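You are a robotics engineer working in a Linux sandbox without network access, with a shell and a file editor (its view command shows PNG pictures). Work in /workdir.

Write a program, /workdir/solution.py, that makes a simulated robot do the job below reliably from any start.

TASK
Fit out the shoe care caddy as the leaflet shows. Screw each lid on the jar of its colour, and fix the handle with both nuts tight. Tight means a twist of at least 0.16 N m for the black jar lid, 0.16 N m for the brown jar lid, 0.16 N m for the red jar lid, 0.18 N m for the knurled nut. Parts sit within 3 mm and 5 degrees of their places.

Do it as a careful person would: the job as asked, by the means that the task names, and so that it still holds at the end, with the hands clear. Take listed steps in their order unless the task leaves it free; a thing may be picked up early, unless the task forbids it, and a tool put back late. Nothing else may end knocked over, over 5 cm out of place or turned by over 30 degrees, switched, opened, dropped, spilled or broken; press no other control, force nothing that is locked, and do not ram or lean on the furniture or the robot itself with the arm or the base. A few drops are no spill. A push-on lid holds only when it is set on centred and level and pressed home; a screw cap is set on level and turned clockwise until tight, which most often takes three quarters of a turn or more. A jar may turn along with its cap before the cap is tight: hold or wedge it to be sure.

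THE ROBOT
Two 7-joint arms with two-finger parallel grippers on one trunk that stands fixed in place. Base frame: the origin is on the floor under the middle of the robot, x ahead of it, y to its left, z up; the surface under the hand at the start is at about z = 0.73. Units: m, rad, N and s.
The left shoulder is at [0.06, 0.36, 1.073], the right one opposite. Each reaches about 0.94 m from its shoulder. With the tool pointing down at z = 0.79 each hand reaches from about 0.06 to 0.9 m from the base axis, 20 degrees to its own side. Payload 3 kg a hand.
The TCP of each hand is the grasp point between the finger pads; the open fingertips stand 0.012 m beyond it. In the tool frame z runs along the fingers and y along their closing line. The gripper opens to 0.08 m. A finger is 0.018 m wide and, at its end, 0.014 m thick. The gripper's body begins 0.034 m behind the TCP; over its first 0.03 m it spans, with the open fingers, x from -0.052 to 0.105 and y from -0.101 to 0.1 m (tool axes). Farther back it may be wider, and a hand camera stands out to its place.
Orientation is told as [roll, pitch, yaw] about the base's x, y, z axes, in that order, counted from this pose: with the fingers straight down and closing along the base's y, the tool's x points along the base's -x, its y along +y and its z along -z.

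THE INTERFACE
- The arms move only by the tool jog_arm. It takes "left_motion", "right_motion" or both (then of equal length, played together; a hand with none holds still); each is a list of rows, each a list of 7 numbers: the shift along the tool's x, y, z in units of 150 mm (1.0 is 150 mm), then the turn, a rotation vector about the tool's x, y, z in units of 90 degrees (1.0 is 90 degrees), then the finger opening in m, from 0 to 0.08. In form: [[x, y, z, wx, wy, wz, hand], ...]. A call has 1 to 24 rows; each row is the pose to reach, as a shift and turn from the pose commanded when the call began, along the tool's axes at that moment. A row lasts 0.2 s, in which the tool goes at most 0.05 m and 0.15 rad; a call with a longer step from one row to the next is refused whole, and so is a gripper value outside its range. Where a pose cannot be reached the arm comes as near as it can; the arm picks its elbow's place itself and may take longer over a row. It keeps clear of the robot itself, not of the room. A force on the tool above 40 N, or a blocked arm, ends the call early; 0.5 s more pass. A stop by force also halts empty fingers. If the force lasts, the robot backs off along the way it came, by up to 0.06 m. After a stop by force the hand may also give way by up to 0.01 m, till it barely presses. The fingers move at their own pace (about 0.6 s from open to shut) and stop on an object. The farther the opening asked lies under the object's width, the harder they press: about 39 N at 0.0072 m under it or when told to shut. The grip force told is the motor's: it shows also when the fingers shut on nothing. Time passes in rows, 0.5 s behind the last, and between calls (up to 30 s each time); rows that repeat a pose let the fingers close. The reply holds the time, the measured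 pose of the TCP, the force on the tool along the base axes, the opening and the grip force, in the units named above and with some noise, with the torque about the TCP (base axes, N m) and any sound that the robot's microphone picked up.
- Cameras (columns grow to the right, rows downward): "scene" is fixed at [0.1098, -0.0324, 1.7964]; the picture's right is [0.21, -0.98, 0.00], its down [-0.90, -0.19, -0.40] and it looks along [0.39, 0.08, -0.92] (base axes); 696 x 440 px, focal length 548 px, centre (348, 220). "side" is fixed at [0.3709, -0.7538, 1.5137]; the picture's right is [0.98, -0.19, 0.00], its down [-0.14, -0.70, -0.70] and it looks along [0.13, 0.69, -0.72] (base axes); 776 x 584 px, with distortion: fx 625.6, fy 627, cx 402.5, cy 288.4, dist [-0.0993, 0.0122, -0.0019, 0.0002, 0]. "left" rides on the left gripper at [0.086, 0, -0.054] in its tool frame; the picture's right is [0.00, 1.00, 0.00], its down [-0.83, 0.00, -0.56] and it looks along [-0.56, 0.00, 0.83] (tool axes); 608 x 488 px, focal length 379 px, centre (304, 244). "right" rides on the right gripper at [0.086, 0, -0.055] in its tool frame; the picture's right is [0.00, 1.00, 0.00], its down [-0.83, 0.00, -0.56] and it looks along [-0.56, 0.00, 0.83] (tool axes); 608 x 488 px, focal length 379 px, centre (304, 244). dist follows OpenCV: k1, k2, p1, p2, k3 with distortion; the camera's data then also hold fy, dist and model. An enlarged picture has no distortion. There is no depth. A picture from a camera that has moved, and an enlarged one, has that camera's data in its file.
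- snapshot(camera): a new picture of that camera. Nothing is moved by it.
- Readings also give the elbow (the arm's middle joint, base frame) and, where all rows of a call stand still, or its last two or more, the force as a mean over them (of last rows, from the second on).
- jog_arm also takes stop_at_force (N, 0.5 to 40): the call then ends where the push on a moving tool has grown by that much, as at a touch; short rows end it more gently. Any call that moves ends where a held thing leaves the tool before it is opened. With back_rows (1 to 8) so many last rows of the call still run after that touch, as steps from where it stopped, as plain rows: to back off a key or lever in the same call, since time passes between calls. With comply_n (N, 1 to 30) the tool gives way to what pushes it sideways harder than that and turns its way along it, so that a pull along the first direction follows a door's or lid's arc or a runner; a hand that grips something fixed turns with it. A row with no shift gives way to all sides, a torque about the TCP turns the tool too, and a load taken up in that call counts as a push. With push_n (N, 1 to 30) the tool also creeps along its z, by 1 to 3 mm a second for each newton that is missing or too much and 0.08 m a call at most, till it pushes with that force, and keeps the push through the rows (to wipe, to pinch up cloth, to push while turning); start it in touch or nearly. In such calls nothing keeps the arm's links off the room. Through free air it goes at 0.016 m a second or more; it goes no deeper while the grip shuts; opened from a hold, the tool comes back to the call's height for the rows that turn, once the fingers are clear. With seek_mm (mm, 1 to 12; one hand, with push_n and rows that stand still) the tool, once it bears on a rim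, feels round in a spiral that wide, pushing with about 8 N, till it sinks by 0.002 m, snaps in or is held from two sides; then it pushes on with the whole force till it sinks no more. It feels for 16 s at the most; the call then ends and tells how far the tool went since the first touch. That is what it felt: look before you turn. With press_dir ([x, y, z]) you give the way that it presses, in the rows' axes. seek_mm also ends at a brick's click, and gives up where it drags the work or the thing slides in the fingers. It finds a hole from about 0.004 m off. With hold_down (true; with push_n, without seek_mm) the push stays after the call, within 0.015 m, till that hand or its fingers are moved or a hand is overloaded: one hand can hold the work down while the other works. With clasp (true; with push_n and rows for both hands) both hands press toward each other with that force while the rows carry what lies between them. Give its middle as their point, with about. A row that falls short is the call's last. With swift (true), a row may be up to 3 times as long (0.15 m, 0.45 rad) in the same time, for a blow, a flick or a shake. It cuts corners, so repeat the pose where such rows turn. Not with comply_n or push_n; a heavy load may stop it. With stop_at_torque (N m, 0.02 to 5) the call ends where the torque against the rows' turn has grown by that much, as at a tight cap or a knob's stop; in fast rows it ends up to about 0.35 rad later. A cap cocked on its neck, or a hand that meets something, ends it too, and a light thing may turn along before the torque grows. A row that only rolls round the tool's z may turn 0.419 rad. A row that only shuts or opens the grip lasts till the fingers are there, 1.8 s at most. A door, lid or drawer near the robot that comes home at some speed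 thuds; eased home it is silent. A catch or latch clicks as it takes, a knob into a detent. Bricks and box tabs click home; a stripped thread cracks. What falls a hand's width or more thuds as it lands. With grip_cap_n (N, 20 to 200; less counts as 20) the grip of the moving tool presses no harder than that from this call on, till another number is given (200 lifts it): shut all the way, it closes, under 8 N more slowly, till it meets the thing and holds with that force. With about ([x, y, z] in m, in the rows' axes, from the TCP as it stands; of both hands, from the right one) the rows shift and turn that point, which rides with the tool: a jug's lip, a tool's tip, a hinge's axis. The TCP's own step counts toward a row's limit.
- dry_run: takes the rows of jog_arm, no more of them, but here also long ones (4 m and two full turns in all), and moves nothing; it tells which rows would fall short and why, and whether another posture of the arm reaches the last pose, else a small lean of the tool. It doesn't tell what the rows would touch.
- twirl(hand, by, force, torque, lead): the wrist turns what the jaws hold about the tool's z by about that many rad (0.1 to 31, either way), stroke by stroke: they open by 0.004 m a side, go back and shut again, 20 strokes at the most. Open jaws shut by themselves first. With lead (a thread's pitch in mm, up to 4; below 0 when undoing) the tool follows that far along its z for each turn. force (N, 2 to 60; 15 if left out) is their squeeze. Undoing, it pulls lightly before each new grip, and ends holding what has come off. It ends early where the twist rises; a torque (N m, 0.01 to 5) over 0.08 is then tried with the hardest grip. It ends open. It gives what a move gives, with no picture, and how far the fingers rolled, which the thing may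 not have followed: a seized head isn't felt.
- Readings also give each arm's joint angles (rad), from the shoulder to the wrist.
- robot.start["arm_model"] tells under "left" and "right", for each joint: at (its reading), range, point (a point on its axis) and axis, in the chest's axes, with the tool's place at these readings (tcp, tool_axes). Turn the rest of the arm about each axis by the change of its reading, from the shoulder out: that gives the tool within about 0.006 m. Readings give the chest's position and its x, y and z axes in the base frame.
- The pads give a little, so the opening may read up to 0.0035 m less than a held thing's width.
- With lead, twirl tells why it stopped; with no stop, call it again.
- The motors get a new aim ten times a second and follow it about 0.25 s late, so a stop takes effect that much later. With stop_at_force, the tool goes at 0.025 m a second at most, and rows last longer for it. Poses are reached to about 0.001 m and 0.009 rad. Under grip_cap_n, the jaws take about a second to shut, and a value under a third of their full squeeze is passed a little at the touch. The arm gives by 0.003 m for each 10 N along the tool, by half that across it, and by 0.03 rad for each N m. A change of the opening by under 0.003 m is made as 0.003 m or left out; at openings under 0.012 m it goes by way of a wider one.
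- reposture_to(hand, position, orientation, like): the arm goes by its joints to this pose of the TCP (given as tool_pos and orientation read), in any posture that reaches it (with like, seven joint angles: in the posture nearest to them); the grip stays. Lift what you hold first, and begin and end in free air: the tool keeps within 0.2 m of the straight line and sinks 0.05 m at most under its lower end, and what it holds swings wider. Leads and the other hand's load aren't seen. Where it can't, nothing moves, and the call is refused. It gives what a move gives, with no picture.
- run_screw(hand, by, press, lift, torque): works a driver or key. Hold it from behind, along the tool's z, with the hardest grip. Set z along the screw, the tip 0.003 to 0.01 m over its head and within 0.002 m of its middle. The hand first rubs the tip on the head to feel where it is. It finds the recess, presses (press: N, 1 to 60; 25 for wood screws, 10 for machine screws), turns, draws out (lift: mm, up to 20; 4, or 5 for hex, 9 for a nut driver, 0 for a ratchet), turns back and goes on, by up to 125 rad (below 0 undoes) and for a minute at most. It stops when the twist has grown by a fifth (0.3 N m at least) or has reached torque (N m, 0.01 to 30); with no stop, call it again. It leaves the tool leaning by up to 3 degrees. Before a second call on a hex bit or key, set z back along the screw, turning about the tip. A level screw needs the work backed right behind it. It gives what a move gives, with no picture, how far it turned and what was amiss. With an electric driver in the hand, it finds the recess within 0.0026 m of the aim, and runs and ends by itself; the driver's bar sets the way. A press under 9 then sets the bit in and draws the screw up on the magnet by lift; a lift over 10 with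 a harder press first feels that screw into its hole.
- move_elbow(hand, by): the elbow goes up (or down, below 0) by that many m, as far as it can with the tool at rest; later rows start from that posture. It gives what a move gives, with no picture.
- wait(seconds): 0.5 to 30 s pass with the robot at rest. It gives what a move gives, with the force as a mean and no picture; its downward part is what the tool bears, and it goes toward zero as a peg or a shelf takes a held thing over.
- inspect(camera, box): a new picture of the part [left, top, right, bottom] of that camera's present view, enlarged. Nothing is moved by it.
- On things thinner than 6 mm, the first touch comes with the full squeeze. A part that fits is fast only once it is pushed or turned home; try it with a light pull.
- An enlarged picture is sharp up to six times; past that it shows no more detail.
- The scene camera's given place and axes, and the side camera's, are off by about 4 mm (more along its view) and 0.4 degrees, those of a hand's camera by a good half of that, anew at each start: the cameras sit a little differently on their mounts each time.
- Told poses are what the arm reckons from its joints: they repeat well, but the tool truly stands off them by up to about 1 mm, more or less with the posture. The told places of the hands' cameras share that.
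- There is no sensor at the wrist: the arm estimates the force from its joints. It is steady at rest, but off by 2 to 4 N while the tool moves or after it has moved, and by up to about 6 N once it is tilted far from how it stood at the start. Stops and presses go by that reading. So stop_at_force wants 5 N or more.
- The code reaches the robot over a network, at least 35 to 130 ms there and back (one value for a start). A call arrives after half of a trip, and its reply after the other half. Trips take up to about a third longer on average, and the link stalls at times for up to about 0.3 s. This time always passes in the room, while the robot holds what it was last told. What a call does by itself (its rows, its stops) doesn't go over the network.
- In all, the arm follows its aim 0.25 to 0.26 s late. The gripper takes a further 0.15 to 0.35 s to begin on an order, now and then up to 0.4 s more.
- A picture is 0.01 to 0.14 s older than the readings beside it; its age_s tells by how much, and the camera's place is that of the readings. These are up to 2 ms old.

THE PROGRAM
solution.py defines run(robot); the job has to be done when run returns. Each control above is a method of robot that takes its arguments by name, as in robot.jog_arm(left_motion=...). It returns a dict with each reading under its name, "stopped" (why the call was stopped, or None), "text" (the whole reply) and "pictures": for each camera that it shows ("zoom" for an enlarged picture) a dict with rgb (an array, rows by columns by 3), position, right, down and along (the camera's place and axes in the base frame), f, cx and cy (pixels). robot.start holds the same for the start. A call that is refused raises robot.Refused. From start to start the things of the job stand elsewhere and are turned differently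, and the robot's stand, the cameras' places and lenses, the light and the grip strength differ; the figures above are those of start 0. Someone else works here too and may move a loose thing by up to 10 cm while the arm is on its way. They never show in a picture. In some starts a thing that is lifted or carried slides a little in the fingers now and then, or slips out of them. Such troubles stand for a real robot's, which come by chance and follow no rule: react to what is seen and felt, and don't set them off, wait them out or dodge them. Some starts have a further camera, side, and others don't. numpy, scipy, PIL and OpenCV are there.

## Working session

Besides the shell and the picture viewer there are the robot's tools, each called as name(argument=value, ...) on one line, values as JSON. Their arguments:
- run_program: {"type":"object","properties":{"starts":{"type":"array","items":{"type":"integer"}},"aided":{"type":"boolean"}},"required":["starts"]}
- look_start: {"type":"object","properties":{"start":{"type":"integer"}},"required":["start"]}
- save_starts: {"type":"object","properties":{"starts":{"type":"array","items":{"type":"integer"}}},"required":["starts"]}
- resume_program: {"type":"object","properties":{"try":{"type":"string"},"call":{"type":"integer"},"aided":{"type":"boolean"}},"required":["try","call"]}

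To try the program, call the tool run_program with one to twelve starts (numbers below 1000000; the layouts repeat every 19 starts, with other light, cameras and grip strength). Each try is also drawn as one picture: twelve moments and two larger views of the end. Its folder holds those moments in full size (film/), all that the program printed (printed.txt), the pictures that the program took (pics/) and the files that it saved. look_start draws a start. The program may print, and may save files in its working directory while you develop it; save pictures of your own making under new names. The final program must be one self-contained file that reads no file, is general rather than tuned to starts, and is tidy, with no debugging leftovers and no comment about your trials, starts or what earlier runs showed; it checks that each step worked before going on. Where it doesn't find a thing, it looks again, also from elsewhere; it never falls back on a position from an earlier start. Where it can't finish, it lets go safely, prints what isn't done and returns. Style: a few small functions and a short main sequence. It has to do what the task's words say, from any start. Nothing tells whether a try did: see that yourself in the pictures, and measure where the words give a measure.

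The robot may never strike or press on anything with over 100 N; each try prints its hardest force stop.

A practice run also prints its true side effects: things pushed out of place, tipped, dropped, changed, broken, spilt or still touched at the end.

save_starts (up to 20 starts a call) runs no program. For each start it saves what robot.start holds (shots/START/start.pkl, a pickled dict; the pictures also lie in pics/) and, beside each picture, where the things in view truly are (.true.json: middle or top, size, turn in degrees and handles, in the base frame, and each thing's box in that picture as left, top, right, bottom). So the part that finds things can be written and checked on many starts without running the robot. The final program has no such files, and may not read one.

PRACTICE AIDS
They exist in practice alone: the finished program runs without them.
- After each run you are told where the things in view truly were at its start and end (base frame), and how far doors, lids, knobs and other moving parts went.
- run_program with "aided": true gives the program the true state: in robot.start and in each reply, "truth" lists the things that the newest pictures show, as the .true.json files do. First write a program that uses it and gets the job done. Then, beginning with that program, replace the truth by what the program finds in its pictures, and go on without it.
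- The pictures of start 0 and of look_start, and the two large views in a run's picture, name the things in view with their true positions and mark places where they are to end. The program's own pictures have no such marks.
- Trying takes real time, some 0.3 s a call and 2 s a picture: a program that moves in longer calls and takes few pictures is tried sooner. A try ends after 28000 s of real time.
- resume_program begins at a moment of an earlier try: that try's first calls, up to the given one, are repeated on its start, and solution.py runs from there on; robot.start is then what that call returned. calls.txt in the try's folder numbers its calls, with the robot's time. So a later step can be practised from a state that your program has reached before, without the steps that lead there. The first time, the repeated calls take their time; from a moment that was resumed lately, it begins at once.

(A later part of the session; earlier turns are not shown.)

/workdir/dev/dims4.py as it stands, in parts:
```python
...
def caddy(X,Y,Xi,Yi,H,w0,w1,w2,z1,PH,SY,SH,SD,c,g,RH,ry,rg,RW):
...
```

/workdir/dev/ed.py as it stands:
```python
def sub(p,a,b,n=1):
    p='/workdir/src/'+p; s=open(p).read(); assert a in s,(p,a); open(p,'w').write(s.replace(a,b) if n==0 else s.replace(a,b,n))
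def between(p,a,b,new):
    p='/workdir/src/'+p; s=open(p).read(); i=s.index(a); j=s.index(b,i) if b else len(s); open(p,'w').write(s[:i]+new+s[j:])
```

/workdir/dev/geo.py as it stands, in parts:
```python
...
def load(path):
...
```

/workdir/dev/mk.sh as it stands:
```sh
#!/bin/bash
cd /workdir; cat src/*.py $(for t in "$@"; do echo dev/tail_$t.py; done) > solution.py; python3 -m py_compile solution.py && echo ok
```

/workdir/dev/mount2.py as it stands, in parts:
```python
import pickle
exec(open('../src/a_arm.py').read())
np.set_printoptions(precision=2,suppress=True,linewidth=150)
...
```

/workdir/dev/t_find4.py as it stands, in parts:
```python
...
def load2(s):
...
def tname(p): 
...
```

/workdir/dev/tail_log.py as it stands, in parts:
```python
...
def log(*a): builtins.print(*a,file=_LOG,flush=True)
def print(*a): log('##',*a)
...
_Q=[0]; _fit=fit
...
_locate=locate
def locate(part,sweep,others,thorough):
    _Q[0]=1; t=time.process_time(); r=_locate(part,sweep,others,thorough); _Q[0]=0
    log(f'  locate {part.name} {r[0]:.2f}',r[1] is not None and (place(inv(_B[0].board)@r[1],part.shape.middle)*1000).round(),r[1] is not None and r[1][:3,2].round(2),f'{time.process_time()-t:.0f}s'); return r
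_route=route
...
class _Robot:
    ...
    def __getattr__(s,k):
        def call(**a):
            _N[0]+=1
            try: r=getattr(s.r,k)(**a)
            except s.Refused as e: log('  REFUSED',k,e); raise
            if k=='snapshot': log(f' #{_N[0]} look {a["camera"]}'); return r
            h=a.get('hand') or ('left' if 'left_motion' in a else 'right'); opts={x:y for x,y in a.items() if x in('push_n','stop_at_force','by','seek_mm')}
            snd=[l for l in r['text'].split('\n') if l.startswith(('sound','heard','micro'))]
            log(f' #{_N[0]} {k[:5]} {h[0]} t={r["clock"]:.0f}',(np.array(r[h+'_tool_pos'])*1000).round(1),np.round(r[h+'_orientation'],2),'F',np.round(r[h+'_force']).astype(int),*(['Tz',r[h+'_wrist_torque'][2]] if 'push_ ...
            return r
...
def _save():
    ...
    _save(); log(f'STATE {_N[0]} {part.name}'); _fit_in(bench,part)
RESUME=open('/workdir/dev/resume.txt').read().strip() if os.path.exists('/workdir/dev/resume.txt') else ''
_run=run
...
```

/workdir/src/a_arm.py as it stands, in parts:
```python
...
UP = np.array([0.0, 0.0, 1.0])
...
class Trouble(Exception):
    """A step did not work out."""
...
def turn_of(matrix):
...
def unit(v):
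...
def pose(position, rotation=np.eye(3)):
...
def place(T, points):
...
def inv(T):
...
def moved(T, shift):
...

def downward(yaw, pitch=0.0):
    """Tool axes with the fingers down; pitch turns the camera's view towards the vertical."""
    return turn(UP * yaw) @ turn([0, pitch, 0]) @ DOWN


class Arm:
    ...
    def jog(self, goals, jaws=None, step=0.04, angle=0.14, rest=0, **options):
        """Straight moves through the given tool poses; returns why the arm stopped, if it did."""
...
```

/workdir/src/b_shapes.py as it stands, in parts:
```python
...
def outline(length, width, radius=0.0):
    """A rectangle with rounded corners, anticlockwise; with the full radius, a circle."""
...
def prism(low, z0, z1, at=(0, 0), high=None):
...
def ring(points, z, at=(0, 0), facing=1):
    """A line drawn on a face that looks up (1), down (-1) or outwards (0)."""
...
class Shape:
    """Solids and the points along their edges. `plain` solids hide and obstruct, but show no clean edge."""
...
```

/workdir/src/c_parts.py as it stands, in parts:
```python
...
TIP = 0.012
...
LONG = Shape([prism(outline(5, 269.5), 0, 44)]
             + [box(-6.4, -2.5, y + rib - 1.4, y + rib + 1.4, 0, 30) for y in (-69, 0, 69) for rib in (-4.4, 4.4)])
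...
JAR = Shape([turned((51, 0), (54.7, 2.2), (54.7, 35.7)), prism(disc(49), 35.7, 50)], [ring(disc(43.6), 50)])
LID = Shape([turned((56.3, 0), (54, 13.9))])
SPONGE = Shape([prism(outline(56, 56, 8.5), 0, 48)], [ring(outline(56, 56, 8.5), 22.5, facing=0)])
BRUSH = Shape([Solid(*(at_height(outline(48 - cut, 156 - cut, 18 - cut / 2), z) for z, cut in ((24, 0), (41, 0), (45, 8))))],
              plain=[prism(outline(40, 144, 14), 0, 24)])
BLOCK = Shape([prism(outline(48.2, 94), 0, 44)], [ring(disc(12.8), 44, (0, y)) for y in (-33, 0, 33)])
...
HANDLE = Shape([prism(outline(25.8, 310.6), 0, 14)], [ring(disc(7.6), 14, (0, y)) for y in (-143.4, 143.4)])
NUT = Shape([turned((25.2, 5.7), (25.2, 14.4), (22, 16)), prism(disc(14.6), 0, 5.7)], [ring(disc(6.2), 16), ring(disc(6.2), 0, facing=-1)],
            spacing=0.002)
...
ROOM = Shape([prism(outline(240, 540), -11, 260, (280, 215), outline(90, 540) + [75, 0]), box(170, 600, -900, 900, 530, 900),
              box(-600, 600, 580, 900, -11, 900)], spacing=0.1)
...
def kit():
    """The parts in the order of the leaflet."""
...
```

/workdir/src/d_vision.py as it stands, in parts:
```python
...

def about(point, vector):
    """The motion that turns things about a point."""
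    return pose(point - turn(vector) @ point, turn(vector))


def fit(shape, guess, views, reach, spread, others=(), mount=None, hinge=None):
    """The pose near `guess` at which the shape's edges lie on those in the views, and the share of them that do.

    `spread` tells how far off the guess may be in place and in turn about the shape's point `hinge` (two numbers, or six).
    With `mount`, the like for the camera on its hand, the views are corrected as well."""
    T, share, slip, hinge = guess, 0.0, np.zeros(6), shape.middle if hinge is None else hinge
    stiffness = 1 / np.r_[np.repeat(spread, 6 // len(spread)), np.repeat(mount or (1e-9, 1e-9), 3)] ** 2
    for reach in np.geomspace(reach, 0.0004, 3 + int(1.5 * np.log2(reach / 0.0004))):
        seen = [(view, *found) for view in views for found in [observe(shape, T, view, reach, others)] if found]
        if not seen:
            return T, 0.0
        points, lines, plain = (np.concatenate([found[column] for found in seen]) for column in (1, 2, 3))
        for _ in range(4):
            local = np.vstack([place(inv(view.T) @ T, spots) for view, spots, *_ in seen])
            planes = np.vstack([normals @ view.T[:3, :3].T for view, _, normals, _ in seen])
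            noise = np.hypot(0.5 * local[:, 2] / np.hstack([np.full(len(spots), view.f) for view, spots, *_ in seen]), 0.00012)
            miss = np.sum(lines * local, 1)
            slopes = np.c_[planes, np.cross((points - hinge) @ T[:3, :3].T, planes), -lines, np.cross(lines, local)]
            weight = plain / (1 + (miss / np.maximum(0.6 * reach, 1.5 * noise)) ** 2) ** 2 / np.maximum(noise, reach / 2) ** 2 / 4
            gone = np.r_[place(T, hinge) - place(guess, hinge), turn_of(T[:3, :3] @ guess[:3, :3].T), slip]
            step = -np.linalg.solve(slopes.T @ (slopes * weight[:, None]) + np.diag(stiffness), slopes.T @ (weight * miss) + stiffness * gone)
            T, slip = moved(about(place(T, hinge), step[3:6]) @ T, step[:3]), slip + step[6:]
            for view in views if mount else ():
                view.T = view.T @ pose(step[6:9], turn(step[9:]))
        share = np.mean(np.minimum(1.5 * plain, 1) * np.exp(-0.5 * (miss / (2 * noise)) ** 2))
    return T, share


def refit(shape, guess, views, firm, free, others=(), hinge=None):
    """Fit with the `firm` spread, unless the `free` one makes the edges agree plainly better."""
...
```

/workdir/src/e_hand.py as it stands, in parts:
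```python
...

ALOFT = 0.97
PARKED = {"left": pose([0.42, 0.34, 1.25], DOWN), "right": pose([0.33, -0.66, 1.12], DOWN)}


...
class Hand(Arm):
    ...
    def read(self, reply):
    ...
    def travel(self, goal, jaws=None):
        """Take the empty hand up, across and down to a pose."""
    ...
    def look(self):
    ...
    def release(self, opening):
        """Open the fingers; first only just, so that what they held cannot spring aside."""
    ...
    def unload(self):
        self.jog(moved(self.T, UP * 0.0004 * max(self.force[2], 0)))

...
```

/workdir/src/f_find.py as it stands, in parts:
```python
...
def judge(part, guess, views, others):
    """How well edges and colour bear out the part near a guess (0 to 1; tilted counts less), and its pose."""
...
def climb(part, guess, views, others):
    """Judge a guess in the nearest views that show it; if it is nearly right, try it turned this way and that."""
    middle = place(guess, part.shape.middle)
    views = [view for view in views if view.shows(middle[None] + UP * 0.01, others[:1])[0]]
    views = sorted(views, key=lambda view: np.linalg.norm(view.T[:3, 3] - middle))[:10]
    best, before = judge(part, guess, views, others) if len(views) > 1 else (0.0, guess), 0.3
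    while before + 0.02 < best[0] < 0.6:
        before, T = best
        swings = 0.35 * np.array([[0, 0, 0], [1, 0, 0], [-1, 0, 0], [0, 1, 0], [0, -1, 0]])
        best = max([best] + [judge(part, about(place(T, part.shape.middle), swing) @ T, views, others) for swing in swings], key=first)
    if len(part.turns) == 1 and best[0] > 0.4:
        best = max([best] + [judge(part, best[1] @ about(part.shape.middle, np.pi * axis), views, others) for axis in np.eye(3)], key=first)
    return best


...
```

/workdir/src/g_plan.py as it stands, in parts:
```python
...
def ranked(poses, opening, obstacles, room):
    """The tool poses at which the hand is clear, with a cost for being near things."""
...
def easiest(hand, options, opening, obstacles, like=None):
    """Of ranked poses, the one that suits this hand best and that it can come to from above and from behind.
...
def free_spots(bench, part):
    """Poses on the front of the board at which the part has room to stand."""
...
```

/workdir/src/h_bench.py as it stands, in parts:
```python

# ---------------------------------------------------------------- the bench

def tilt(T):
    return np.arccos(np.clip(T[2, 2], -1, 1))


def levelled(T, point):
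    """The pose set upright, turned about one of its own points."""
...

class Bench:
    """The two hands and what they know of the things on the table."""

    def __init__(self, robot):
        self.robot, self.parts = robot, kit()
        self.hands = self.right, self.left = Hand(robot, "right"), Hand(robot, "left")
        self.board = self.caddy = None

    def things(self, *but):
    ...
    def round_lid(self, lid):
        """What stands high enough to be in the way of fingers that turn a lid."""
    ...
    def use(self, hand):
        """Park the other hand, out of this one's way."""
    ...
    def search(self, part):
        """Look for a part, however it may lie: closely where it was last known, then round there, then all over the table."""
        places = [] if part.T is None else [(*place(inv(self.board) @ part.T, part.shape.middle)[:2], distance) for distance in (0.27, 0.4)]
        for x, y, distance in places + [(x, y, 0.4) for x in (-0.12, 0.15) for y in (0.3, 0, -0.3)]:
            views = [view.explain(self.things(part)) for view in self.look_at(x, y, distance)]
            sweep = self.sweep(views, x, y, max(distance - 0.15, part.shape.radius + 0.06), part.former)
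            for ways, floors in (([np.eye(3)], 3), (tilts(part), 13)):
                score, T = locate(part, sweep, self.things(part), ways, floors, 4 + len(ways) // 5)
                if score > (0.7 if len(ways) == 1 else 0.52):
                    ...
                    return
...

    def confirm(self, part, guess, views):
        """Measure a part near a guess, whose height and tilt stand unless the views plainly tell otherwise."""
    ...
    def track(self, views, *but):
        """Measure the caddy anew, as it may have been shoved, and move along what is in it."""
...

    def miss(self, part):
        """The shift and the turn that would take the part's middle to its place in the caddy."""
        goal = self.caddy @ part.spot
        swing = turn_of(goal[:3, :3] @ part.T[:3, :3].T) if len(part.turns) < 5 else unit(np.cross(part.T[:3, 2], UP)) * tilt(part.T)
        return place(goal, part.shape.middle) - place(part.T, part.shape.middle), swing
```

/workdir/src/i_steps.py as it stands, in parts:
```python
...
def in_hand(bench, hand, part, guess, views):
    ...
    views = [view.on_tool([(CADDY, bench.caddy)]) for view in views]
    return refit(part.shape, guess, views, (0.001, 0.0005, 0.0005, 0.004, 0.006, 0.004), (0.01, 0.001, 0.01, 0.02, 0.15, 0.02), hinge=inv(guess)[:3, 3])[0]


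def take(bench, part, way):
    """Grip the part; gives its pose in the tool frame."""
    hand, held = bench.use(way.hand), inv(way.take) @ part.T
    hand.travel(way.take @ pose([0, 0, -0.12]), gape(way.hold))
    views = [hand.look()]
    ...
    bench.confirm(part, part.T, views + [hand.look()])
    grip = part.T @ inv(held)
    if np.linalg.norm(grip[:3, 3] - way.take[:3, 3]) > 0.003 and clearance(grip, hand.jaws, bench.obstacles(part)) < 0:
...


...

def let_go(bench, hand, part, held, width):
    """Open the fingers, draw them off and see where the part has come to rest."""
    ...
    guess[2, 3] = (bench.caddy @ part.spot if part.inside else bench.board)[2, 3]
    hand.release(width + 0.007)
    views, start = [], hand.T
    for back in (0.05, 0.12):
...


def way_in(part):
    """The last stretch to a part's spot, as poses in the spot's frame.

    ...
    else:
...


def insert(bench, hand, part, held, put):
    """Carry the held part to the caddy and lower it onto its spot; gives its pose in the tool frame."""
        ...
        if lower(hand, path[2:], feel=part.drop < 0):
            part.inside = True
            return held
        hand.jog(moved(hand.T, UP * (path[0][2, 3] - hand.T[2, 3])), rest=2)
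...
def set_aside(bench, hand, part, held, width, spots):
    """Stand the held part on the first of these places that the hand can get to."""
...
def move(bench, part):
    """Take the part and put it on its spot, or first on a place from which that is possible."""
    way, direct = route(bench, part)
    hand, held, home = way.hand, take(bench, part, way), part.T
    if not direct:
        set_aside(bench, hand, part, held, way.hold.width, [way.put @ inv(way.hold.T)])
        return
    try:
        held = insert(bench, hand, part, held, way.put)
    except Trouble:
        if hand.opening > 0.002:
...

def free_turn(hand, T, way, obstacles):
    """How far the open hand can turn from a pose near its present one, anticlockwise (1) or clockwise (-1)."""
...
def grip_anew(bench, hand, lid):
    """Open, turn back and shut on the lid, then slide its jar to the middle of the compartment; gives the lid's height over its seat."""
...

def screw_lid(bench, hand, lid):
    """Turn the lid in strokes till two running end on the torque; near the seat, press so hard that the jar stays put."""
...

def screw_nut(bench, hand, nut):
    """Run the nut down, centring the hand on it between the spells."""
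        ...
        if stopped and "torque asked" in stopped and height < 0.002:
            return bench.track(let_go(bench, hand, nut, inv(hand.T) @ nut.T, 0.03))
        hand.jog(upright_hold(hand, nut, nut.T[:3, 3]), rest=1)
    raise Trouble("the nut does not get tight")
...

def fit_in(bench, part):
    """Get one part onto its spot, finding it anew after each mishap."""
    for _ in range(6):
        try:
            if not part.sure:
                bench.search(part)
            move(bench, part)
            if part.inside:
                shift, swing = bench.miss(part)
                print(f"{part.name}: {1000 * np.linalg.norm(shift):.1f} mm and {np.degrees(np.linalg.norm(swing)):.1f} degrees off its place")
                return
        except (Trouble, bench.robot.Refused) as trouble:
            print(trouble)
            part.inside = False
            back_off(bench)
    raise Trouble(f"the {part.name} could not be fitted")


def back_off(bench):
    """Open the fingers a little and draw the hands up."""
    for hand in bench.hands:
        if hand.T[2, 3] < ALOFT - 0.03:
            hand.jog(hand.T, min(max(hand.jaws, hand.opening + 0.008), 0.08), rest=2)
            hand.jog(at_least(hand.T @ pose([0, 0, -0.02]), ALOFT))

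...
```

```bash
cd /workdir; grep -B12 "^## \(black lid\|red lid\|nut\|handle\|red dauber\):" runs/027*/log.txt | grep -v look | cut -c1-140; tail -30 runs/027*/printed.txt | cut -c1-300; ls runs/027*/film | head -20
```

```text
 #504 jog_a l t=684 [538.3  95.2 806.7] [-0.    0.   -1.44] F [ 0  0 -2] op=65.7  
 #505 jog_a l t=685 [538.4  95.3 806.8] [-0.    0.   -1.44] F [ 0  0 -3] op=54.8  
 #506 jog_a l t=686 [537.4  95.3 806.7] [-0.    0.   -1.44] F [ 1 -1 -2] op=54.8  
 #507 jog_a l t=688 [537.4  95.3 806.6] [-0.01  0.   -1.44] F [ 1 -1 -2] op=56.8  
 #508 jog_a l t=689 [537.4  95.3 806.6] [-0.01  0.   -1.44] F [ 1 -1 -2] op=63.8  
 #509 jog_a l t=690 [536.9  94.8 856.5] [-0.01  0.   -1.44] F [ 1  0 -2] op=63.8  
 #511 jog_a l t=692 [538.1  96.2 927.1] [-0.    0.   -1.44] F [ 0  0 -2] op=63.8  
   fit LID n=2 r=6 share=0.65 [  0.4   0.8  -0.   -0.2  -0.  -41.1]
   fit LID n=2 r=6 share=0.73 [-0.   2.4  2.3 16.2 16.1 13.3]
   fit CADDY n=2 r=2 share=0.83 [ 0.1 -0.2 -0.1  0.8  0.3 -1. ]
## black lid: 3.0 mm and 1.4 degrees off its place
--
 #639 jog_a l t=878 [537.3 -44.3 807.6] [ 0.    0.   -0.53] F [ 0  0 -2] op=65.7  
 #640 jog_a l t=879 [537.3 -44.2 807.5] [ 0.    0.   -0.53] F [ 0  0 -2] op=54.7  
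 #641 jog_a l t=880 [536.1 -42.3 807.4] [ 0.    0.   -0.53] F [ 1 -1 -2] op=54.7  
 #642 jog_a l t=882 [536.1 -42.3 807.4] [ 0.    0.   -0.53] F [ 0 -1 -2] op=56.7  
 #643 jog_a l t=883 [536.1 -42.3 807.4] [ 0.    0.   -0.53] F [ 0  0 -2] op=63.7  
 #644 jog_a l t=885 [535.4 -42.1 857.7] [ 0.    0.   -0.53] F [ 0  0 -2] op=63.7  
 #646 jog_a l t=886 [536.1 -42.  927.5] [ 0.    0.   -0.53] F [-1  0 -3] op=63.7  
   fit LID n=2 r=6 share=0.59 [  0.6   0.1   0.   -0.2  -0.3 -27.8]
   fit LID n=2 r=6 share=0.76 [ -0.6   1.2   2.3   1.8   4.2 -32. ]
   fit CADDY n=2 r=2 share=0.90 [ 0.   0.1  0.1  1.2 -0.1 -0.9]
## red lid: 2.6 mm and 0.3 degrees off its place
--
 #801 jog_a r t=1093 [601.6  42.1 881.1] [-0.01  0.   -1.05] F [-1  0  0] op=22.4  
 #802 jog_a r t=1094 [602.4  41.7 882.4] [ 0.    0.   -1.05] F [-1 -1  1] op=22.4  
 #803 jog_a r t=1097 [602.   42.4 845.2] [-0.01  0.   -1.05] F [-2  0  4] op=22.4 {'stop_at_force': 10} 
 #804 jog_a r t=1098 [602.1  42.8 843.3] [-0.01  0.   -1.05] F [-1  0  0] op=24.4  
 #805 jog_a r t=1100 [602.1  42.8 843.3] [-0.01  0.   -1.05] F [-1  0  0] op=29.4  
 #806 jog_a r t=1101 [602.3  42.7 893.4] [-0.01  0.   -1.05] F [-2 -2  0] op=29.4  
 #808 jog_a r t=1102 [603.3  42.9 963.8] [-0.01  0.   -1.05] F [-1 -1  1] op=29.4  
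   fit DAUBER n=2 r=6 share=0.76 [-0.4 -0.1 -0.   0.1 -0.1 -8.4]
   fit DAUBER n=2 r=6 share=0.70 [-0.6  0.4  2.  39.1 19.3 -9.1]
   fit CADDY n=2 r=2 share=0.71 [-0.1  0.1 -0.3  0.5  1.1 -0.2]
## red dauber: 1.4 mm and 0.1 degrees off its place
--
 #826 jog_a r t=1124 [568.5  -9.4 909.7] [0.   0.   1.57] F [-1 -2 -1] op=25.6  
 #827 jog_a r t=1125 [568.4  -8.5 909.8] [ 0.01 -0.01  1.57] F [-1 -1  0] op=25.6  
 #828 jog_a r t=1128 [567.4  -8.6 872.4] [ 0.   -0.    1.57] F [-2  2  2] op=25.6 {'stop_at_force': 10} 
 #829 jog_a r t=1129 [568.4  -9.5 871.6] [ 0.   -0.    1.57] F [-2 -2  1] op=27.6  
 #830 jog_a r t=1130 [568.3  -9.5 871.6] [ 0.   -0.    1.57] F [-2 -2  1] op=32.6  
 #831 jog_a r t=1132 [568.1  -9.5 921.9] [ 0.   -0.    1.57] F [-2 -1  0] op=32.6  
 #833 jog_a r t=1133 [568.  -10.  991.4] [ 0.   -0.    1.57] F [-1 -2  0] op=32.6  
   fit HANDLE n=2 r=6 share=0.84 [ 0.2 -1.9 -0.  -0.5 -0.1  1.4]
   fit HANDLE n=2 r=6 share=0.84 [ 0.3 -1.6 -0.1 -1.1 -8.5  1.4]
   fit CADDY n=2 r=2 share=0.82 [ 0.  -0.2  0.1 -0.7 -1.5  0.4]
## handle: 1.5 mm and 0.1 degrees off its place
--
   fit NUT n=1 r=4 share=0.83 [ 1.7 -1.  -0.2  0.1 -0.9  0. ]
   fit NUT n=1 r=6 share=0.83 [ 1.9 -1.  -0.1  0.5 -9.8  0. ]
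   height 0.2
 #893 jog_a l t=1386 [565.5 136.2 890.1] [-0.    0.    3.11] F [-1  0 -2] op=34.1  
 #894 jog_a l t=1388 [565.5 136.2 890.1] [-0.    0.    3.11] F [ 0  0 -2] op=37.1  
 #895 jog_a l t=1389 [565.2 136.  939.7] [-0.    0.    3.11] F [ 0  1 -3] op=37.1  
 #897 jog_a l t=1391 [ 564.9  135.9 1010.8] [-0.    0.    3.11] F [ 0  0 -1] op=37.1  
   fit NUT n=2 r=6 share=0.83 [-0.2 -0.   0.1  0.   0.1 -6.1]
   fit NUT n=2 r=6 share=0.83 [-0.  -0.   0.3  1.7  0.9 -2.7]
   fit CADDY n=2 r=2 share=0.80 [-2.6  1.8  0.2  0.2  0.1  1.8]
## nut: 3.0 mm and 0.0 degrees off its place
860s; black lid: 3.0/1.4 | the fingers did not close on the brown lid | SKIP brown lid | red lid: 2.6/0.3 | sponge: 4.6/0.2 | brush: 0.6/0.1 | dauber block: 0.9/0.3 | black dauber: 1.0/0.0 | brown dauber: 0.7/0.1 | red dauber: 1.4/0.1 | handle: 1.5/0.1 | nut: 3.0/0.0 | the nut is not where it should
00_418s.png
01_464s.png
02_515s.png
03_604s.png
04_672s.png
05_746s.png
06_829s.png
07_919s.png
08_1023s.png
09_1204s.png
10_1347s.png
11_1440s.png
```

```bash
cd /workdir; cat > /tmp/e1.py <<'EOF'
import sys; sys.path.insert(0,'/workdir/dev')
from ed import *
sub('b_shapes.py','BRUSH = Shape(','SQUEEZED = Shape([prism(outline(56, 36.5, 8.5), 0, 48)], [ring(outline(56, 36.5, 8.5), 22.5, facing=0)])\nBRUSH = Shape(')
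sub('e_hand.py','UP * 0.0004 * max(self.force[2], 0)','UP * GIVE * max(self.force[2], 0)')
sub('e_hand.py','ALOFT = 0.97\n','ALOFT = 0.97\nGIVE = 0.00033  # how far the arm yields along the tool, in m per N\n')
between('h_bench.py','    def miss(self, part):',None,'''    def miss(self, part):
        """The shift and the turn that would take the part's middle to its place in the caddy."""
        goal = self.caddy @ part.spot
        swings = [turn_of((goal @ S)[:3, :3] @ part.T[:3, :3].T) for S in part.turns]
        swing = min(swings, key=np.linalg.norm) if len(swings) < 5 else unit(np.cross(part.T[:3, 2], UP)) * tilt(part.T)
        return place(goal, part.shape.middle) - place(part.T, part.shape.middle), swing

    def within(self, part, distance, degrees):
        shift, swing = self.miss(part)
        return np.linalg.norm(shift * [1, 1, part.shape is not LID]) < distance and np.linalg.norm(swing) < np.radians(degrees)
''')
sub('i_steps.py','''    return refit(part.shape, guess, views, (0.001,''','''    return refit(SQUEEZED if part.shape is SPONGE else part.shape, guess, views, (0.001,''')
sub('i_steps.py','''    hand, held = bench.use(way.hand), inv(way.take) @ part.T
''','''    hand, part.T = bench.use(way.hand), way.take @ inv(way.hold.T)
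''')
sub('i_steps.py','grip = part.T @ inv(held)','grip = part.T @ way.hold.T')
between('i_steps.py','def let_go(','def way_in','''def withdraw(bench, hand, part):
    """Draw the hand off and see where the part has come to rest."""
    views, start, guess = [], hand.T, part.T
    for back in (0.05, 0.12):
        hand.jog(start @ pose([0, 0, -back]), rest=2)
        views.append(hand.look())
    if part.inside:
        bench.track(views)
    bench.confirm(part, guess, views)


def let_go(bench, hand, part, held, width):
    part.T = hand.T @ held
    part.T[2, 3] = (bench.caddy @ part.spot if part.inside else bench.board)[2, 3]
    hand.release(width + 0.007)
    withdraw(bench, hand, part)


def nudge(bench, part):
    """Press on the top of a part that is nearly in its place, and slide it there."""
    top = place(part.T, [0, 0, part.shape.high[2]]) + UP * (TIP + 0.001)
    obstacles = bench.obstacles(part)
    options = ranked([pose(top, downward(yaw)) for yaw in np.arange(12) * np.pi / 6], 0.0, obstacles, [(ROOM, bench.board)])
    hand = bench.left if top[1] > 0.05 else bench.right
    touch = easiest(hand, options, 0.0, obstacles)[1]
    if touch is None:
        raise Trouble(f"no hand can get at the {part.name}")
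    bench.use(hand).travel(moved(touch, UP * 0.12), 0.02 if part.shape is SPONGE else 0.0)
    hand.jog(moved(touch, UP * 0.005))
    hand.jog(moved(touch, -UP * 0.012), stop_at_force=6)
    shift, swing = bench.miss(part)
    slide = pose(shift * [1, 1, 0]) @ about(top, UP * swing[2])
    hand.jog(moved(slide @ hand.T, -UP * GIVE * max(6 - hand.force[2], 0)), step=0.001, angle=0.02, rest=1)
    hand.unload()
    hand.jog(moved(hand.T, UP * 0.02), 0.08)
    part.T = moved(slide @ part.T, UP * shift[2])
    withdraw(bench, hand, part)


''')
between('i_steps.py','    try:\n        held = insert','# ------------------------------------------','''    try:
        held = held if seated else insert(bench, hand, part, held, way.put)
    except Trouble:
        if hand.opening > 0.002:
            set_aside(bench, hand, part, held, way.hold.width, [home] * int(tilt(home) < 0.05) + list(free_spots(bench, part)))
        raise
    part.T, part.inside = hand.T @ held, True
    if part.shape in (LID, NUT):
        (screw_lid if part.shape is LID else screw_nut)(bench, hand, part)
    let_go(bench, hand, part, inv(hand.T) @ part.T, way.hold.width)


''')
sub('i_steps.py','''    hand, held, home = way.hand, take(bench, part, way), part.T
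''','''    hand, held, home = way.hand, take(bench, part, way), part.T
    seated = part.shape in (LID, NUT) and bench.within(part, 0.011, 8)
''')
sub('i_steps.py','''            part.inside = True
            return held''','''            return held''')
between('i_steps.py','def screw_lid(','def screw_nut','''def stroke(bench, hand, lid, push):
    """Turn the held lid as far as there is room, pressing with about this force; gives the turn that it counts for."""
    held, room = inv(hand.T) @ lid.T, free_turn(hand, hand.T, -1, bench.round_lid(lid))
    hand.jog(moved(hand.T, -UP * GIVE * push), step=0.003, rest=1)
    path = [moved(about(lid.T[:3, 3], -UP * angle) @ hand.T, -UP * PITCH * angle / (2 * np.pi)) for angle in np.linspace(0, room, 2 + int(room / 0.13))]
    stopped = hand.jog(path[1:], rest=1, stop_at_torque=0.45)
    hand.unload()
    lid.T = hand.T @ held
    return 1.3 if stopped else room


def screw_lid(bench, hand, lid):
    """Turn the lid till it sinks no more. Near its seat, press so hard that only a tight lid takes the jar along."""
    level, idle = 0.007, 0.0
    while idle < 10:
        idle += stroke(bench, hand, lid, 22 if level < 0.0035 or idle > 2 else 10)
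        height = grip_anew(bench, hand, lid)
        if height < level - 0.0005:
            level, idle = height, 0.0
        elif level < 0.0035 and idle > 2.5:
            return
        idle += 0.05
    raise Trouble(f"the {lid.name} does not run down")


''')
sub('i_steps.py','''            return bench.track(let_go(bench, hand, nut, inv(hand.T) @ nut.T, 0.03))
''','''            return
''')
sub('i_steps.py','''    hand.release(width + 0.007)
''','''    hand.release(max(width + 0.007, hand.opening + 0.003))
''')
sub('i_steps.py','def free_turn(','PITCH = 0.004\n\n\ndef free_turn(')
between('i_steps.py','def fit_in(','def back_off','''def fit_in(bench, part):
    """Get one part onto its spot, finding it anew after each mishap."""
    for _ in range(7):
        try:
            if not part.sure:
                bench.search(part)
            if part.shape in (LID, NUT) or not bench.within(part, 0.009, 12):
                move(bench, part)
            part.inside = bench.within(part, 0.009, 12)
            for _ in range(3):
                if part.inside and part.shape not in (NUT, HANDLE) and not bench.within(part, 0.002, 3.5):
                    nudge(bench, part)
            if part.inside:
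                shift, swing = bench.miss(part)
                print(f"{part.name}: {1000 * np.linalg.norm(shift):.1f} mm and {np.degrees(np.linalg.norm(swing)):.1f} degrees off its place")
                return
        except (Trouble, bench.robot.Refused) as trouble:
            print(trouble)
            part.inside = False
            back_off(bench)
    raise Trouble(f"the {part.name} could not be fitted")


''')
sub('h_bench.py','''            sweep = self.sweep(views, x, y, max(''','''            score, T = judge(part, self.goal(part), views, self.things(part, part.on))
            if score > 0.62 and np.linalg.norm((T - self.goal(part))[:3, 3]) < 0.012:
                part.T, part.sure = T, True
                return
            sweep = self.sweep(views, x, y, max(''')
EOF
python3 /tmp/e1.py
python3 - <<'EOF'
s=open('/workdir/dev/tail_log.py').read()
s=s.replace("def locate(part,sweep,others,thorough):\n    _Q[0]=1; t=time.process_time(); r=_locate(part,sweep,others,thorough); _Q[0]=0","def locate(part,sweep,others,ways,*a):\n    _Q[0]=1; t=time.process_time(); r=_locate(part,sweep,others,ways,*a); _Q[0]=0")
s=s.replace("log(f'  locate {part.name} {r[0]:.2f}'","log(f'  locate {part.name} ways={len(ways)} {r[0]:.2f}'")
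s=s.replace("if 'push_n' in a or k=='twirl'","if 'stop_at_torque' in a or k=='twirl'")
s+='''
def _pack(v): return dict(told=v.told,T=v.T,f=v.f,centre=v.centre,wood=v.wood,jpg=cv2.imencode('.jpg',v.levels[0].clip(0,255).astype(np.uint8),[cv2.IMWRITE_JPEG_QUALITY,97])[1],fing=v.screens[0][1],op=round(2000*v.screens[0][0].solids[0].corners[:,1].max()/-1))
_look_at=Bench.look_at
def _new_look_at(self,x,y,d):
    vs=_look_at(self,x,y,d); _save(); pickle.dump(((x,y,d),[_pack(v) for v in vs]),open(f'st/views_{_N[0]}.pkl','wb')); return vs
Bench.look_at=_new_look_at
_cal=Bench.calibrate
def _new_cal(self,hand):
    vs=_cal(self,hand); os.makedirs('st',exist_ok=True); pickle.dump((None,[_pack(v) for v in vs]),open(f'st/views_{_N[0]}.pkl','wb')); return vs
Bench.calibrate=_new_cal
_nudge=nudge
def nudge(b,p):
    s,w=b.miss(p); print('nudge',(s*1000).round(1),np.degrees(w).round(1)); _nudge(b,p)
'''
open('/workdir/dev/tail_log.py','w').write(s)
EOF
rm dev/resume.txt; dev/mk.sh log; sed -n '/^def move/,/^# ---/p' src/i_steps.py
```

```text
ok
def move(bench, part):
    """Take the part and put it on its spot, or first on a place from which that is possible."""
    way, direct = route(bench, part)
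    hand, held, home = way.hand, take(bench, part, way), part.T
    if not direct:
        set_aside(bench, hand, part, held, way.hold.width, [way.put @ inv(way.hold.T)])
        return
    try:
        held = insert(bench, hand, part, held, way.put)
    except Trouble:
        if hand.opening > 0.002:
            set_aside(bench, hand, part, held, way.hold.width, [home] * int(tilt(home) < 0.05) + list(free_spots(bench, part)))
        raise
    if part.shape in (LID, NUT):
        part.T = hand.T @ held
        (screw_lid if part.shape is LID else screw_nut)(bench, hand, part)
    else:
        bench.track(let_go(bench, hand, part, held, way.hold.width))
        part.T = max((part.T @ S for S in part.turns), key=lambda T: T[:3, 0] @ bench.caddy[:3, 0])


# ---------------------------------------------------------------- screwingTraceback (most recent call last):
  File "/tmp/e1.py", line 3, in <module>
    sub('b_shapes.py','BRUSH = Shape(','SQUEEZED = Shape([prism(outline(56, 36.5, 8.5), 0, 48)], [ring(outline(56, 36.5, 8.5), 22.5, facing=0)])\nBRUSH = Shape(')
    ~~~^^^^^^^^^^^^^^^^^^^^^^^^^^^^^^^^^^^^^^^^^^^^^^^^^^^^^^^^^^^^^^^^^^^^^^^^^^^^^^^^^^^^^^^^^^^^^^^^^^^^^^^^^^^^^^^^^^^^^^^^^^^^^^^^^^^^^^^^^^^^^^^^^^^^^^^^^^^
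  File "/workdir/dev/ed.py", line 2, in sub
    p='/workdir/src/'+p; s=open(p).read(); assert a in s,(p,a); open(p,'w').write(s.replace(a,b) if n==0 else s.replace(a,b,n))
                                                  ^^^^^^
AssertionError: ('/workdir/src/b_shapes.py', 'BRUSH = Shape(')
```

```bash
cd /workdir; grep -ln "BRUSH = Shape" src/*; sed -i "s/sub('b_shapes.py','BRUSH/sub('c_parts.py','BRUSH/" /tmp/e1.py; python3 /tmp/e1.py && dev/mk.sh log; sed -n '/^def move/,/^# ---/p' src/i_steps.py
cat > dev/t_surv.py <<'EOF'
from t_find4 import *
class R: pass
for s in map(int,sys.argv[1:]):
    vs,C,truth=load2(s); t=time.time(); b=Bench.__new__(Bench); b.parts=kit(); b.board=b.caddy=C; sweep=b.sweep(vs); out=[]
    for p in sorted(b.parts,key=lambda p:-p.shape.radius):
        t0=time.time(); share,T=locate(p,sweep,b.things(p),[np.eye(3)],3,6)
        if T is None: out.append(p.name+' NONE'); continue
        p.T=T if share>.4 else None
        d=[np.linalg.norm(place(T,p.shape.middle)-x['centre']) for x in truth if tname(p)(x['name'])]
        out.append(''.join(w[:2] for w in p.name.split())+f" {share*100:.0f}"+('?' if not d else '' if min(d)<.004 else f'({min(d)*1000:.0f})')+(f't{np.degrees(np.arccos(T[2,2])):.0f}' if T[2,2]<.99 else '')+('FLIP' if p.shape is LONG and T[0,0]<0 else '')+(f'[{time.time()-t0:.0f}s]' if time.time()-t0>4 else ''))
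    print(s,round(time.time()-t),'; '.join(out),flush=True)
    pickle.dump((C,[p.T for p in b.parts]),open(f'/tmp/found_{s}.pkl','wb'))
EOF
cd dev; (python3 t_surv.py 20 23 26 29 > /tmp/a.txt 2>&1 &  python3 t_surv.py 30 31 32 37 > /tmp/b.txt 2>&1; wait); cat /tmp/a.txt /tmp/b.txt
```

```text
src/c_parts.py
ok
def move(bench, part):
    """Take the part and put it on its spot, or first on a place from which that is possible."""
    way, direct = route(bench, part)
    hand, held, home = way.hand, take(bench, part, way), part.T
    seated = part.shape in (LID, NUT) and bench.within(part, 0.011, 8)
    if not direct:
        set_aside(bench, hand, part, held, way.hold.width, [way.put @ inv(way.hold.T)])
        return
    try:
        held = held if seated else insert(bench, hand, part, held, way.put)
    except Trouble:
        if hand.opening > 0.002:
            set_aside(bench, hand, part, held, way.hold.width, [home] * int(tilt(home) < 0.05) + list(free_spots(bench, part)))
        raise
    part.T, part.inside = hand.T @ held, True
    if part.shape in (LID, NUT):
        (screw_lid if part.shape is LID else screw_nut)(bench, hand, part)
    let_go(bench, hand, part, inv(hand.T) @ part.T, way.hold.width)


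# ---------------------------------------------------------------- screwing
20 88 ha 76[8s]; lodi 67[27s]; br 79; dabl 81; blda 73[10s]; brda 74; reda 74; sp 58t17[7s]; shdi 71; shdi 78[5s]; shdi 69[15s]; blja 62t15[5s]; brja 76; reja 76; blli 82; brli 84; reli 87?; nu 76?; nu 63?t52[6s]
23 93 ha 74[7s]; lodi 65[30s]; br 70; dabl 72; blda 67[11s]; brda 65; reda 69; sp 55; shdi 70; shdi 75[12s]; shdi 64[15s]; blja 71t14; brja 77; reja 77; blli 83; brli 81; reli 82?; nu 74?; nu 69?
26 59 ha 79[7s]; lodi 76[9s]; br 88; dabl 83; blda 69[13s]; brda 69; reda 76; sp 71; shdi 74; shdi 77; shdi 78[13s]; blja 79; brja 80; reja 83; blli 69t14[4s]; brli 81; reli 71?t21; nu 77?; nu 66?
29 49 ha 83[7s]; lodi 78[9s]; br 90; dabl 86; blda 78[10s]; brda 79; reda 75; sp 64t15; shdi 78; shdi 75[5s]; shdi 79[5s]; blja 62(5)t10[7s]; brja 78; reja 80; blli 82; brli 83; reli 85?; nu 75?; nu 74?
30 42 ha 85[8s]; lodi 61FLIP[17s]; br 87; dabl 85; blda 74[10s]; brda 78; reda 74; sp 66t11; shdi 77; shdi 76; shdi 80; blja 74; brja 77; reja 81; blli 82t14; brli 87; reli 85?; nu 76?; nu 76?
31 46 ha 94[7s]; lodi 87[9s]; br 88; dabl 88; blda 82[10s]; brda 83; reda 78; sp 66t13; shdi 80; shdi 80; shdi 83[6s]; blja 80t18; brja 83; reja 84; blli 87; brli 89; reli 90?; nu 83?; nu 45?
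32 38 ha 86[7s]; lodi 76[9s]; br 89; dabl 84; blda 77[10s]; brda 78; reda 77; sp 62; shdi 75; shdi 79; shdi 85; blja 77t16; brja 78; reja 85; blli 80; brli 81; reli 82?; nu 70?; nu 68?
37 67 ha 76[7s]; lodi 72[9s]; br 87; dabl 75; blda 67[18s]; brda 70; reda 78; sp 52t15[6s]; shdi 72; shdi 79[4s]; shdi 69; blja 76; brja 77; reja 76; blli 67t20[6s]; brli 75; reli 72?; nu 72?; nu 49?t29[5s]
```

```bash
cd /workdir/dev; cat > /tmp/t.py <<'EOF'
import sys; sys.path.insert(0,'/workdir/dev')
from t_find4 import *
for s in (30,20,23):
    vs,C,truth=load2(s); b=Bench.__new__(Bench); b.parts=kit(); b.board=b.caddy=C; sweep=b.sweep(vs)
    _,Ts=pickle.load(open(f'/tmp/found_{s}.pkl','rb')); b.parts[-3].T=Ts[-3]
    import lab
    _j=lab.judge
    def j(part,g,v,o):
        r=_j(part,g,v,o); M=inv(C)@r[1]; G=inv(C)@g
        print(f'  {r[0]:.2f}',(place(G,LONG.middle)*1000).round(1),G[0,0].round(2),G[2,2].round(2),'->',(place(M,LONG.middle)*1000).round(1),M[:3,0].round(2),M[:3,2].round(2),len(v)); return r
    lab.judge=j
    print(s,[ (1000*place(inv(C),np.array(x['centre']))).round(1) for x in truth if x['name']=='long divider'])
    locate(b.parts[0],sweep,b.things(b.parts[0]),[np.eye(3)],3,2)
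    lab.judge=_j
EOF
python3 /tmp/t.py
```

```text
30 [array([-126.9,    0. ,   21.5])]
  0.32 [-120.1   -3.2   21.6] -1.0 1.0 -> [-120.7   -1.    24.5] [-0.99 -0.01  0.1 ] [ 0.1  -0.03  0.99] 10
  0.35 [-120.7   -1.    24.5] -0.99 0.99 -> [-122.2   -0.4   25.2] [-0.99 -0.01  0.16] [ 0.17 -0.04  0.99] 10
  0.25 [-120.7   -1.    24.5] -0.99 0.92 -> [-120.6    0.2   27.7] [-0.99 -0.02  0.1 ] [ 0.1  -0.34  0.93] 10
  0.28 [-120.7   -1.    24.5] -0.99 0.94 -> [-121.8    0.1   26.4] [-0.99  0.03  0.14] [0.15 0.32 0.94] 10
  0.34 [-120.7   -1.    24.5] -0.9 0.9 -> [-120.3   -0.6   28.7] [-0.94 -0.    0.33] [0.33 0.   0.94] 10
  0.53 [-120.7   -1.    24.5] -0.97 0.97 -> [-121.3   -0.2   21.9] [-1.    0.   -0.08] [-0.08  0.    1.  ] 10
  0.61 [-121.3   -0.2   21.9] -1.0 1.0 -> [-123.3   -0.1   21.7] [-1.    0.    0.01] [0.01 0.   1.  ] 10
  0.29 [-121.3   -0.2   21.9] -1.0 0.94 -> [-121.4    0.3   22.4] [-1.   -0.   -0.08] [-0.08 -0.29  0.96] 10
  0.30 [-121.3   -0.2   21.9] -1.0 0.94 -> [-121.7   -0.    24.4] [-1.    0.   -0.08] [-0.08  0.3   0.95] 10
  0.48 [-121.3   -0.2   21.9] -0.96 0.96 -> [-122.7   -1.1   21.4] [-0.98  0.    0.2 ] [ 0.2  -0.    0.98] 10
  0.34 [-121.3   -0.2   21.9] -0.91 0.91 -> [-117.3    0.6   21.1] [-0.85  0.   -0.53] [-0.53  0.    0.85] 10
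  0.59 [-123.3   -0.1   21.7] -1.0 -1.0 -> [-123.3   -0.1   21.7] [-1.    0.    0.01] [-0.01 -0.   -1.  ] 10
  0.49 [-123.3   -0.1   21.7] 1.0 -1.0 -> [-124.7   -0.2   22.1] [ 0.99 -0.   -0.12] [-0.12 -0.   -0.99] 10
  0.55 [-123.3   -0.1   21.7] 1.0 1.0 -> [-124.7   -0.2   22.1] [ 0.99 -0.   -0.12] [0.12 0.   0.99] 10
  0.23 [-231.5  317.7   21.1] -1.0 1.0 -> [-227.7  316.2   27.5] [-1.    0.01 -0.03] [-0.03 -0.01  1.  ] 4
20 [array([-125.7,    1.1,   21.5])]
  0.67 [-126.     3.    21.9] 1.0 1.0 -> [-126.6    0.1   22.3] [1. 0. 0.] [-0.  0.  1.] 10
  0.58 [-126.6    0.1   22.3] 1.0 -1.0 -> [-127.     0.2   22.2] [ 1.   -0.   -0.01] [-0.01 -0.   -1.  ] 10
  0.32 [-126.6    0.1   22.3] -1.0 -1.0 -> [-125.7   -0.3   25.3] [-1.   -0.01 -0.03] [ 0.03 -0.03 -1.  ] 10
  0.35 [-126.6    0.1   22.3] -1.0 1.0 -> [-126.     0.2   24.7] [-1.   -0.01 -0.02] [-0.02  0.02  1.  ] 10
  0.47 [-123.  -12.   22.] -1.0 1.0 -> [-124.1  -13.8   21.3] [-1.   -0.    0.08] [ 0.08 -0.    1.  ] 10
  0.46 [-124.1  -13.8   21.3] -1.0 1.0 -> [-124.2  -16.1   22.9] [-1.   -0.    0.08] [0.08 0.01 1.  ] 10
  0.32 [-124.1  -13.8   21.3] -1.0 0.93 -> [-125.4   -9.2   23.1] [-0.99 -0.06  0.12] [ 0.13 -0.27  0.95] 10
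  0.32 [-124.1  -13.8   21.3] -1.0 0.94 -> [-125.8  -14.2   21.9] [-0.99  0.06  0.14] [0.15 0.25 0.96] 10
  0.38 [-124.1  -13.8   21.3] -0.91 0.91 -> [-125.3  -12.5   22. ] [-0.94  0.    0.33] [ 0.33 -0.    0.94] 10
  0.35 [-124.1  -13.8   21.3] -0.96 0.96 -> [-124.8  -14.    23.4] [-0.99 -0.   -0.12] [-0.12  0.01  0.99] 10
  0.42 [-124.1  -13.8   21.3] -1.0 -1.0 -> [-124.   -14.8   22.9] [-1.   -0.    0.07] [-0.07 -0.01 -1.  ] 10
  0.40 [-124.1  -13.8   21.3] 1.0 -1.0 -> [-124.6  -10.1   22.2] [ 0.99 -0.   -0.12] [-0.12  0.   -0.99] 10
  0.45 [-124.1  -13.8   21.3] 1.0 1.0 -> [-124.   -8.   23.] [ 0.99  0.   -0.11] [0.11 0.01 0.99] 10
23 [array([-126.2,   -1. ,   22.5])]
  0.65 [-126.     0.5   21.7] 1.0 1.0 -> [-126.1   -0.1   23. ] [ 1.    0.01 -0.01] [0.01 0.   1.  ] 10
  0.57 [-126.1   -0.1   23. ] 1.0 -1.0 -> [-126.    -0.1   23. ] [ 1.    0.01 -0.01] [-0.01 -0.   -1.  ] 10
  0.34 [-126.1   -0.1   23. ] -1.0 -1.0 -> [-123.3    0.3   27.1] [-1.   -0.01  0.05] [-0.05  0.04 -1.  ] 10
  0.49 [-126.1   -0.1   23. ] -1.0 1.0 -> [-123.9    0.4   23. ] [-1.   -0.01  0.09] [0.09 0.   1.  ] 10
  0.47 [-120.1  -14.5   21.8] -1.0 1.0 -> [-122.1  -13.9   23. ] [-1.   -0.    0.01] [0.01 0.   1.  ] 10
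  0.47 [-122.1  -13.9   23. ] -1.0 1.0 -> [-123.3  -14.6   21.7] [-1.    0.    0.02] [ 0.02 -0.    1.  ] 10
  0.25 [-122.1  -13.9   23. ] -1.0 0.94 -> [-121.   -11.7   27.4] [-1.   -0.01  0.01] [ 0.01 -0.31  0.95] 10
  0.24 [-122.1  -13.9   23. ] -1.0 0.94 -> [-122.   -15.7   26.5] [-1.    0.01  0.03] [0.03 0.32 0.95] 10
  0.41 [-122.1  -13.9   23. ] -0.93 0.93 -> [-121.8  -15.3   22.7] [-0.97 -0.    0.22] [0.22 0.   0.97] 10
  0.29 [-122.1  -13.9   23. ] -0.94 0.94 -> [-122.7  -14.1   23.5] [-0.98 -0.01 -0.18] [-0.18  0.    0.98] 10
  0.45 [-122.1  -13.9   23. ] -1.0 -1.0 -> [-122.1  -14.    23. ] [-1.   -0.    0.02] [-0.02 -0.   -1.  ] 10
  0.40 [-122.1  -13.9   23. ] 1.0 -1.0 -> [-123.4  -13.6   23.4] [ 0.99  0.   -0.13] [-0.13 -0.   -0.99] 10
  0.45 [-122.1  -13.9   23. ] 1.0 1.0 -> [-123.4  -10.9   23.3] [ 0.99  0.   -0.13] [0.13 0.   0.99] 10
```

```bash
cd /workdir/dev; cat > /tmp/e2.py <<'EOF'
import sys; sys.path.insert(0,'/workdir/dev')
from ed import *
between('f_find.py','    if len(part.turns) == 1 and best[0] > 0.4:','def locate','''    if part.shape is LONG and best[0] > 0.4:
        T = levelled(best[1], part.shape.middle) if tilt(best[1]) < 0.2 else best[1]
        flips = [T @ about(0.022 * UP, np.pi * axis) for axis in np.vstack([np.zeros(3), np.eye(3)])]
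        best = max([judge(part, T @ pose([x, 0, 0]), views, others) for T in flips if T[2, 2] > -0.9 for x in (-0.004, 0, 0.004)], key=first)
    return best


''')
s=open('/workdir/src/h_bench.py').read()
i=s.index('def tilt(T)'); j=s.index('class Bench')
blk=s[i:j]; open('/workdir/src/h_bench.py','w').write(s[:i]+s[j:])
k=open('/workdir/src/d_vision.py').read(); a=k.index('def about('); b=k.index('def fit(')
ab=k[a:b]; open('/workdir/src/d_vision.py','w').write(k[:a]+k[b:])
sub('a_arm.py','def downward(',ab+blk+'def downward(')
EOF
python3 /tmp/e2.py; cat > /tmp/t.py <<'EOF'
import sys; sys.path.insert(0,'/workdir/dev')
from t_find4 import *
for s in map(int,sys.argv[1:]):
    vs,C,truth=load2(s); b=Bench.__new__(Bench); b.parts=kit(); b.board=b.caddy=C; sweep=b.sweep(vs)
    _,Ts=pickle.load(open(f'/tmp/found_{s}.pkl','rb')); b.parts[-3].T=Ts[-3]
    import lab
    _j=lab.judge; res=[]
    def j(part,g,v,o):
        r=_j(part,g,v,o); M=inv(C)@r[1]; res.append((r[0],M[0,0]>0)); return r
    lab.judge=j; t=time.time()
    sc,T=locate(b.parts[0],sweep,b.things(b.parts[0]),[np.eye(3)],3,6)
    print(s,round(sc,2),(inv(C)@T)[:3,3]*1000,T[:3,2].round(2),'right',max([r[0] for r in res if r[1]]),'flipped',max([r[0] for r in res if not r[1]]),len(res),time.time()-t)
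    lab.judge=_j
EOF
(python3 /tmp/t.py 20 23 26 29 > /tmp/a.txt 2>&1 &  python3 /tmp/t.py 30 31 32 37 > /tmp/b.txt 2>&1; wait); cat /tmp/a.txt /tmp/b.txt
```

```text
20 0.67 [-124.6245    0.0935    0.2805] [-0.  0.  1.] right 0.6724084454127223 flipped 0.5127542574646997 55 41.781428813934326
23 0.65 [-124.4193   -0.1152    0.9942] [0.02 0.   1.  ] right 0.6510478411199773 flipped 0.49804324687498136 60 42.39466404914856
26 0.76 [-125.3379   -0.1632   -0.1308] [0.01 0.   1.  ] right 0.7621789817373803 flipped 0.5735933617771235 7 15.501799583435059
29 0.78 [-125.0879   -0.2898   -0.1818] [0.01 0.   1.  ] right 0.7799813209214315 flipped 0.5819136770711286 7 15.31339406967163
30 0.85 [-125.3369   -0.1647   -0.1881] [0.01 0.   1.  ] right 0.8452600978729649 flipped 0.613967391019389 17 23.59975552558899
31 0.87 [-125.3306   -0.1887   -0.1797] [0.01 0.   1.  ] right 0.8662918462480067 flipped 0.6316257047177093 7 16.77298617362976
32 0.76 [-125.5559    0.0178   -0.0835] [ 0.01 -0.    1.  ] right 0.7620184116960443 flipped 0.5769596973258508 7 16.938419818878174
37 0.72 [-125.3192   -0.0739   -0.1928] [ 0.01 -0.    1.  ] right 0.717295911740943 flipped 0.551397102522998 7 16.78404927253723
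```

```bash
cd /workdir; cat > dev/tail_skip.py <<'EOF'


# ---- dev: skip a part that is not found or cannot be taken
class Skip(Exception): pass
def _guard(f):
    def g(*a):
        try: return f(*a)
        except Trouble as e:
            if 'not to be seen' in str(e) or 'no hand can take' in str(e): raise Skip(e)
            raise
    return g
Bench.search=_guard(Bench.search); route=_guard(route)
_fit_in2=fit_in
def fit_in(bench,part):
    try: _fit_in2(bench,part)
    except (Skip,Trouble) as e:
        print('SKIP',part.name,e); back_off(bench)
        if part.shape in (LONG,JAR,BLOCK,HANDLE): raise Trouble('needed')
EOF
dev/mk.sh log skip
```

```text
ok
```

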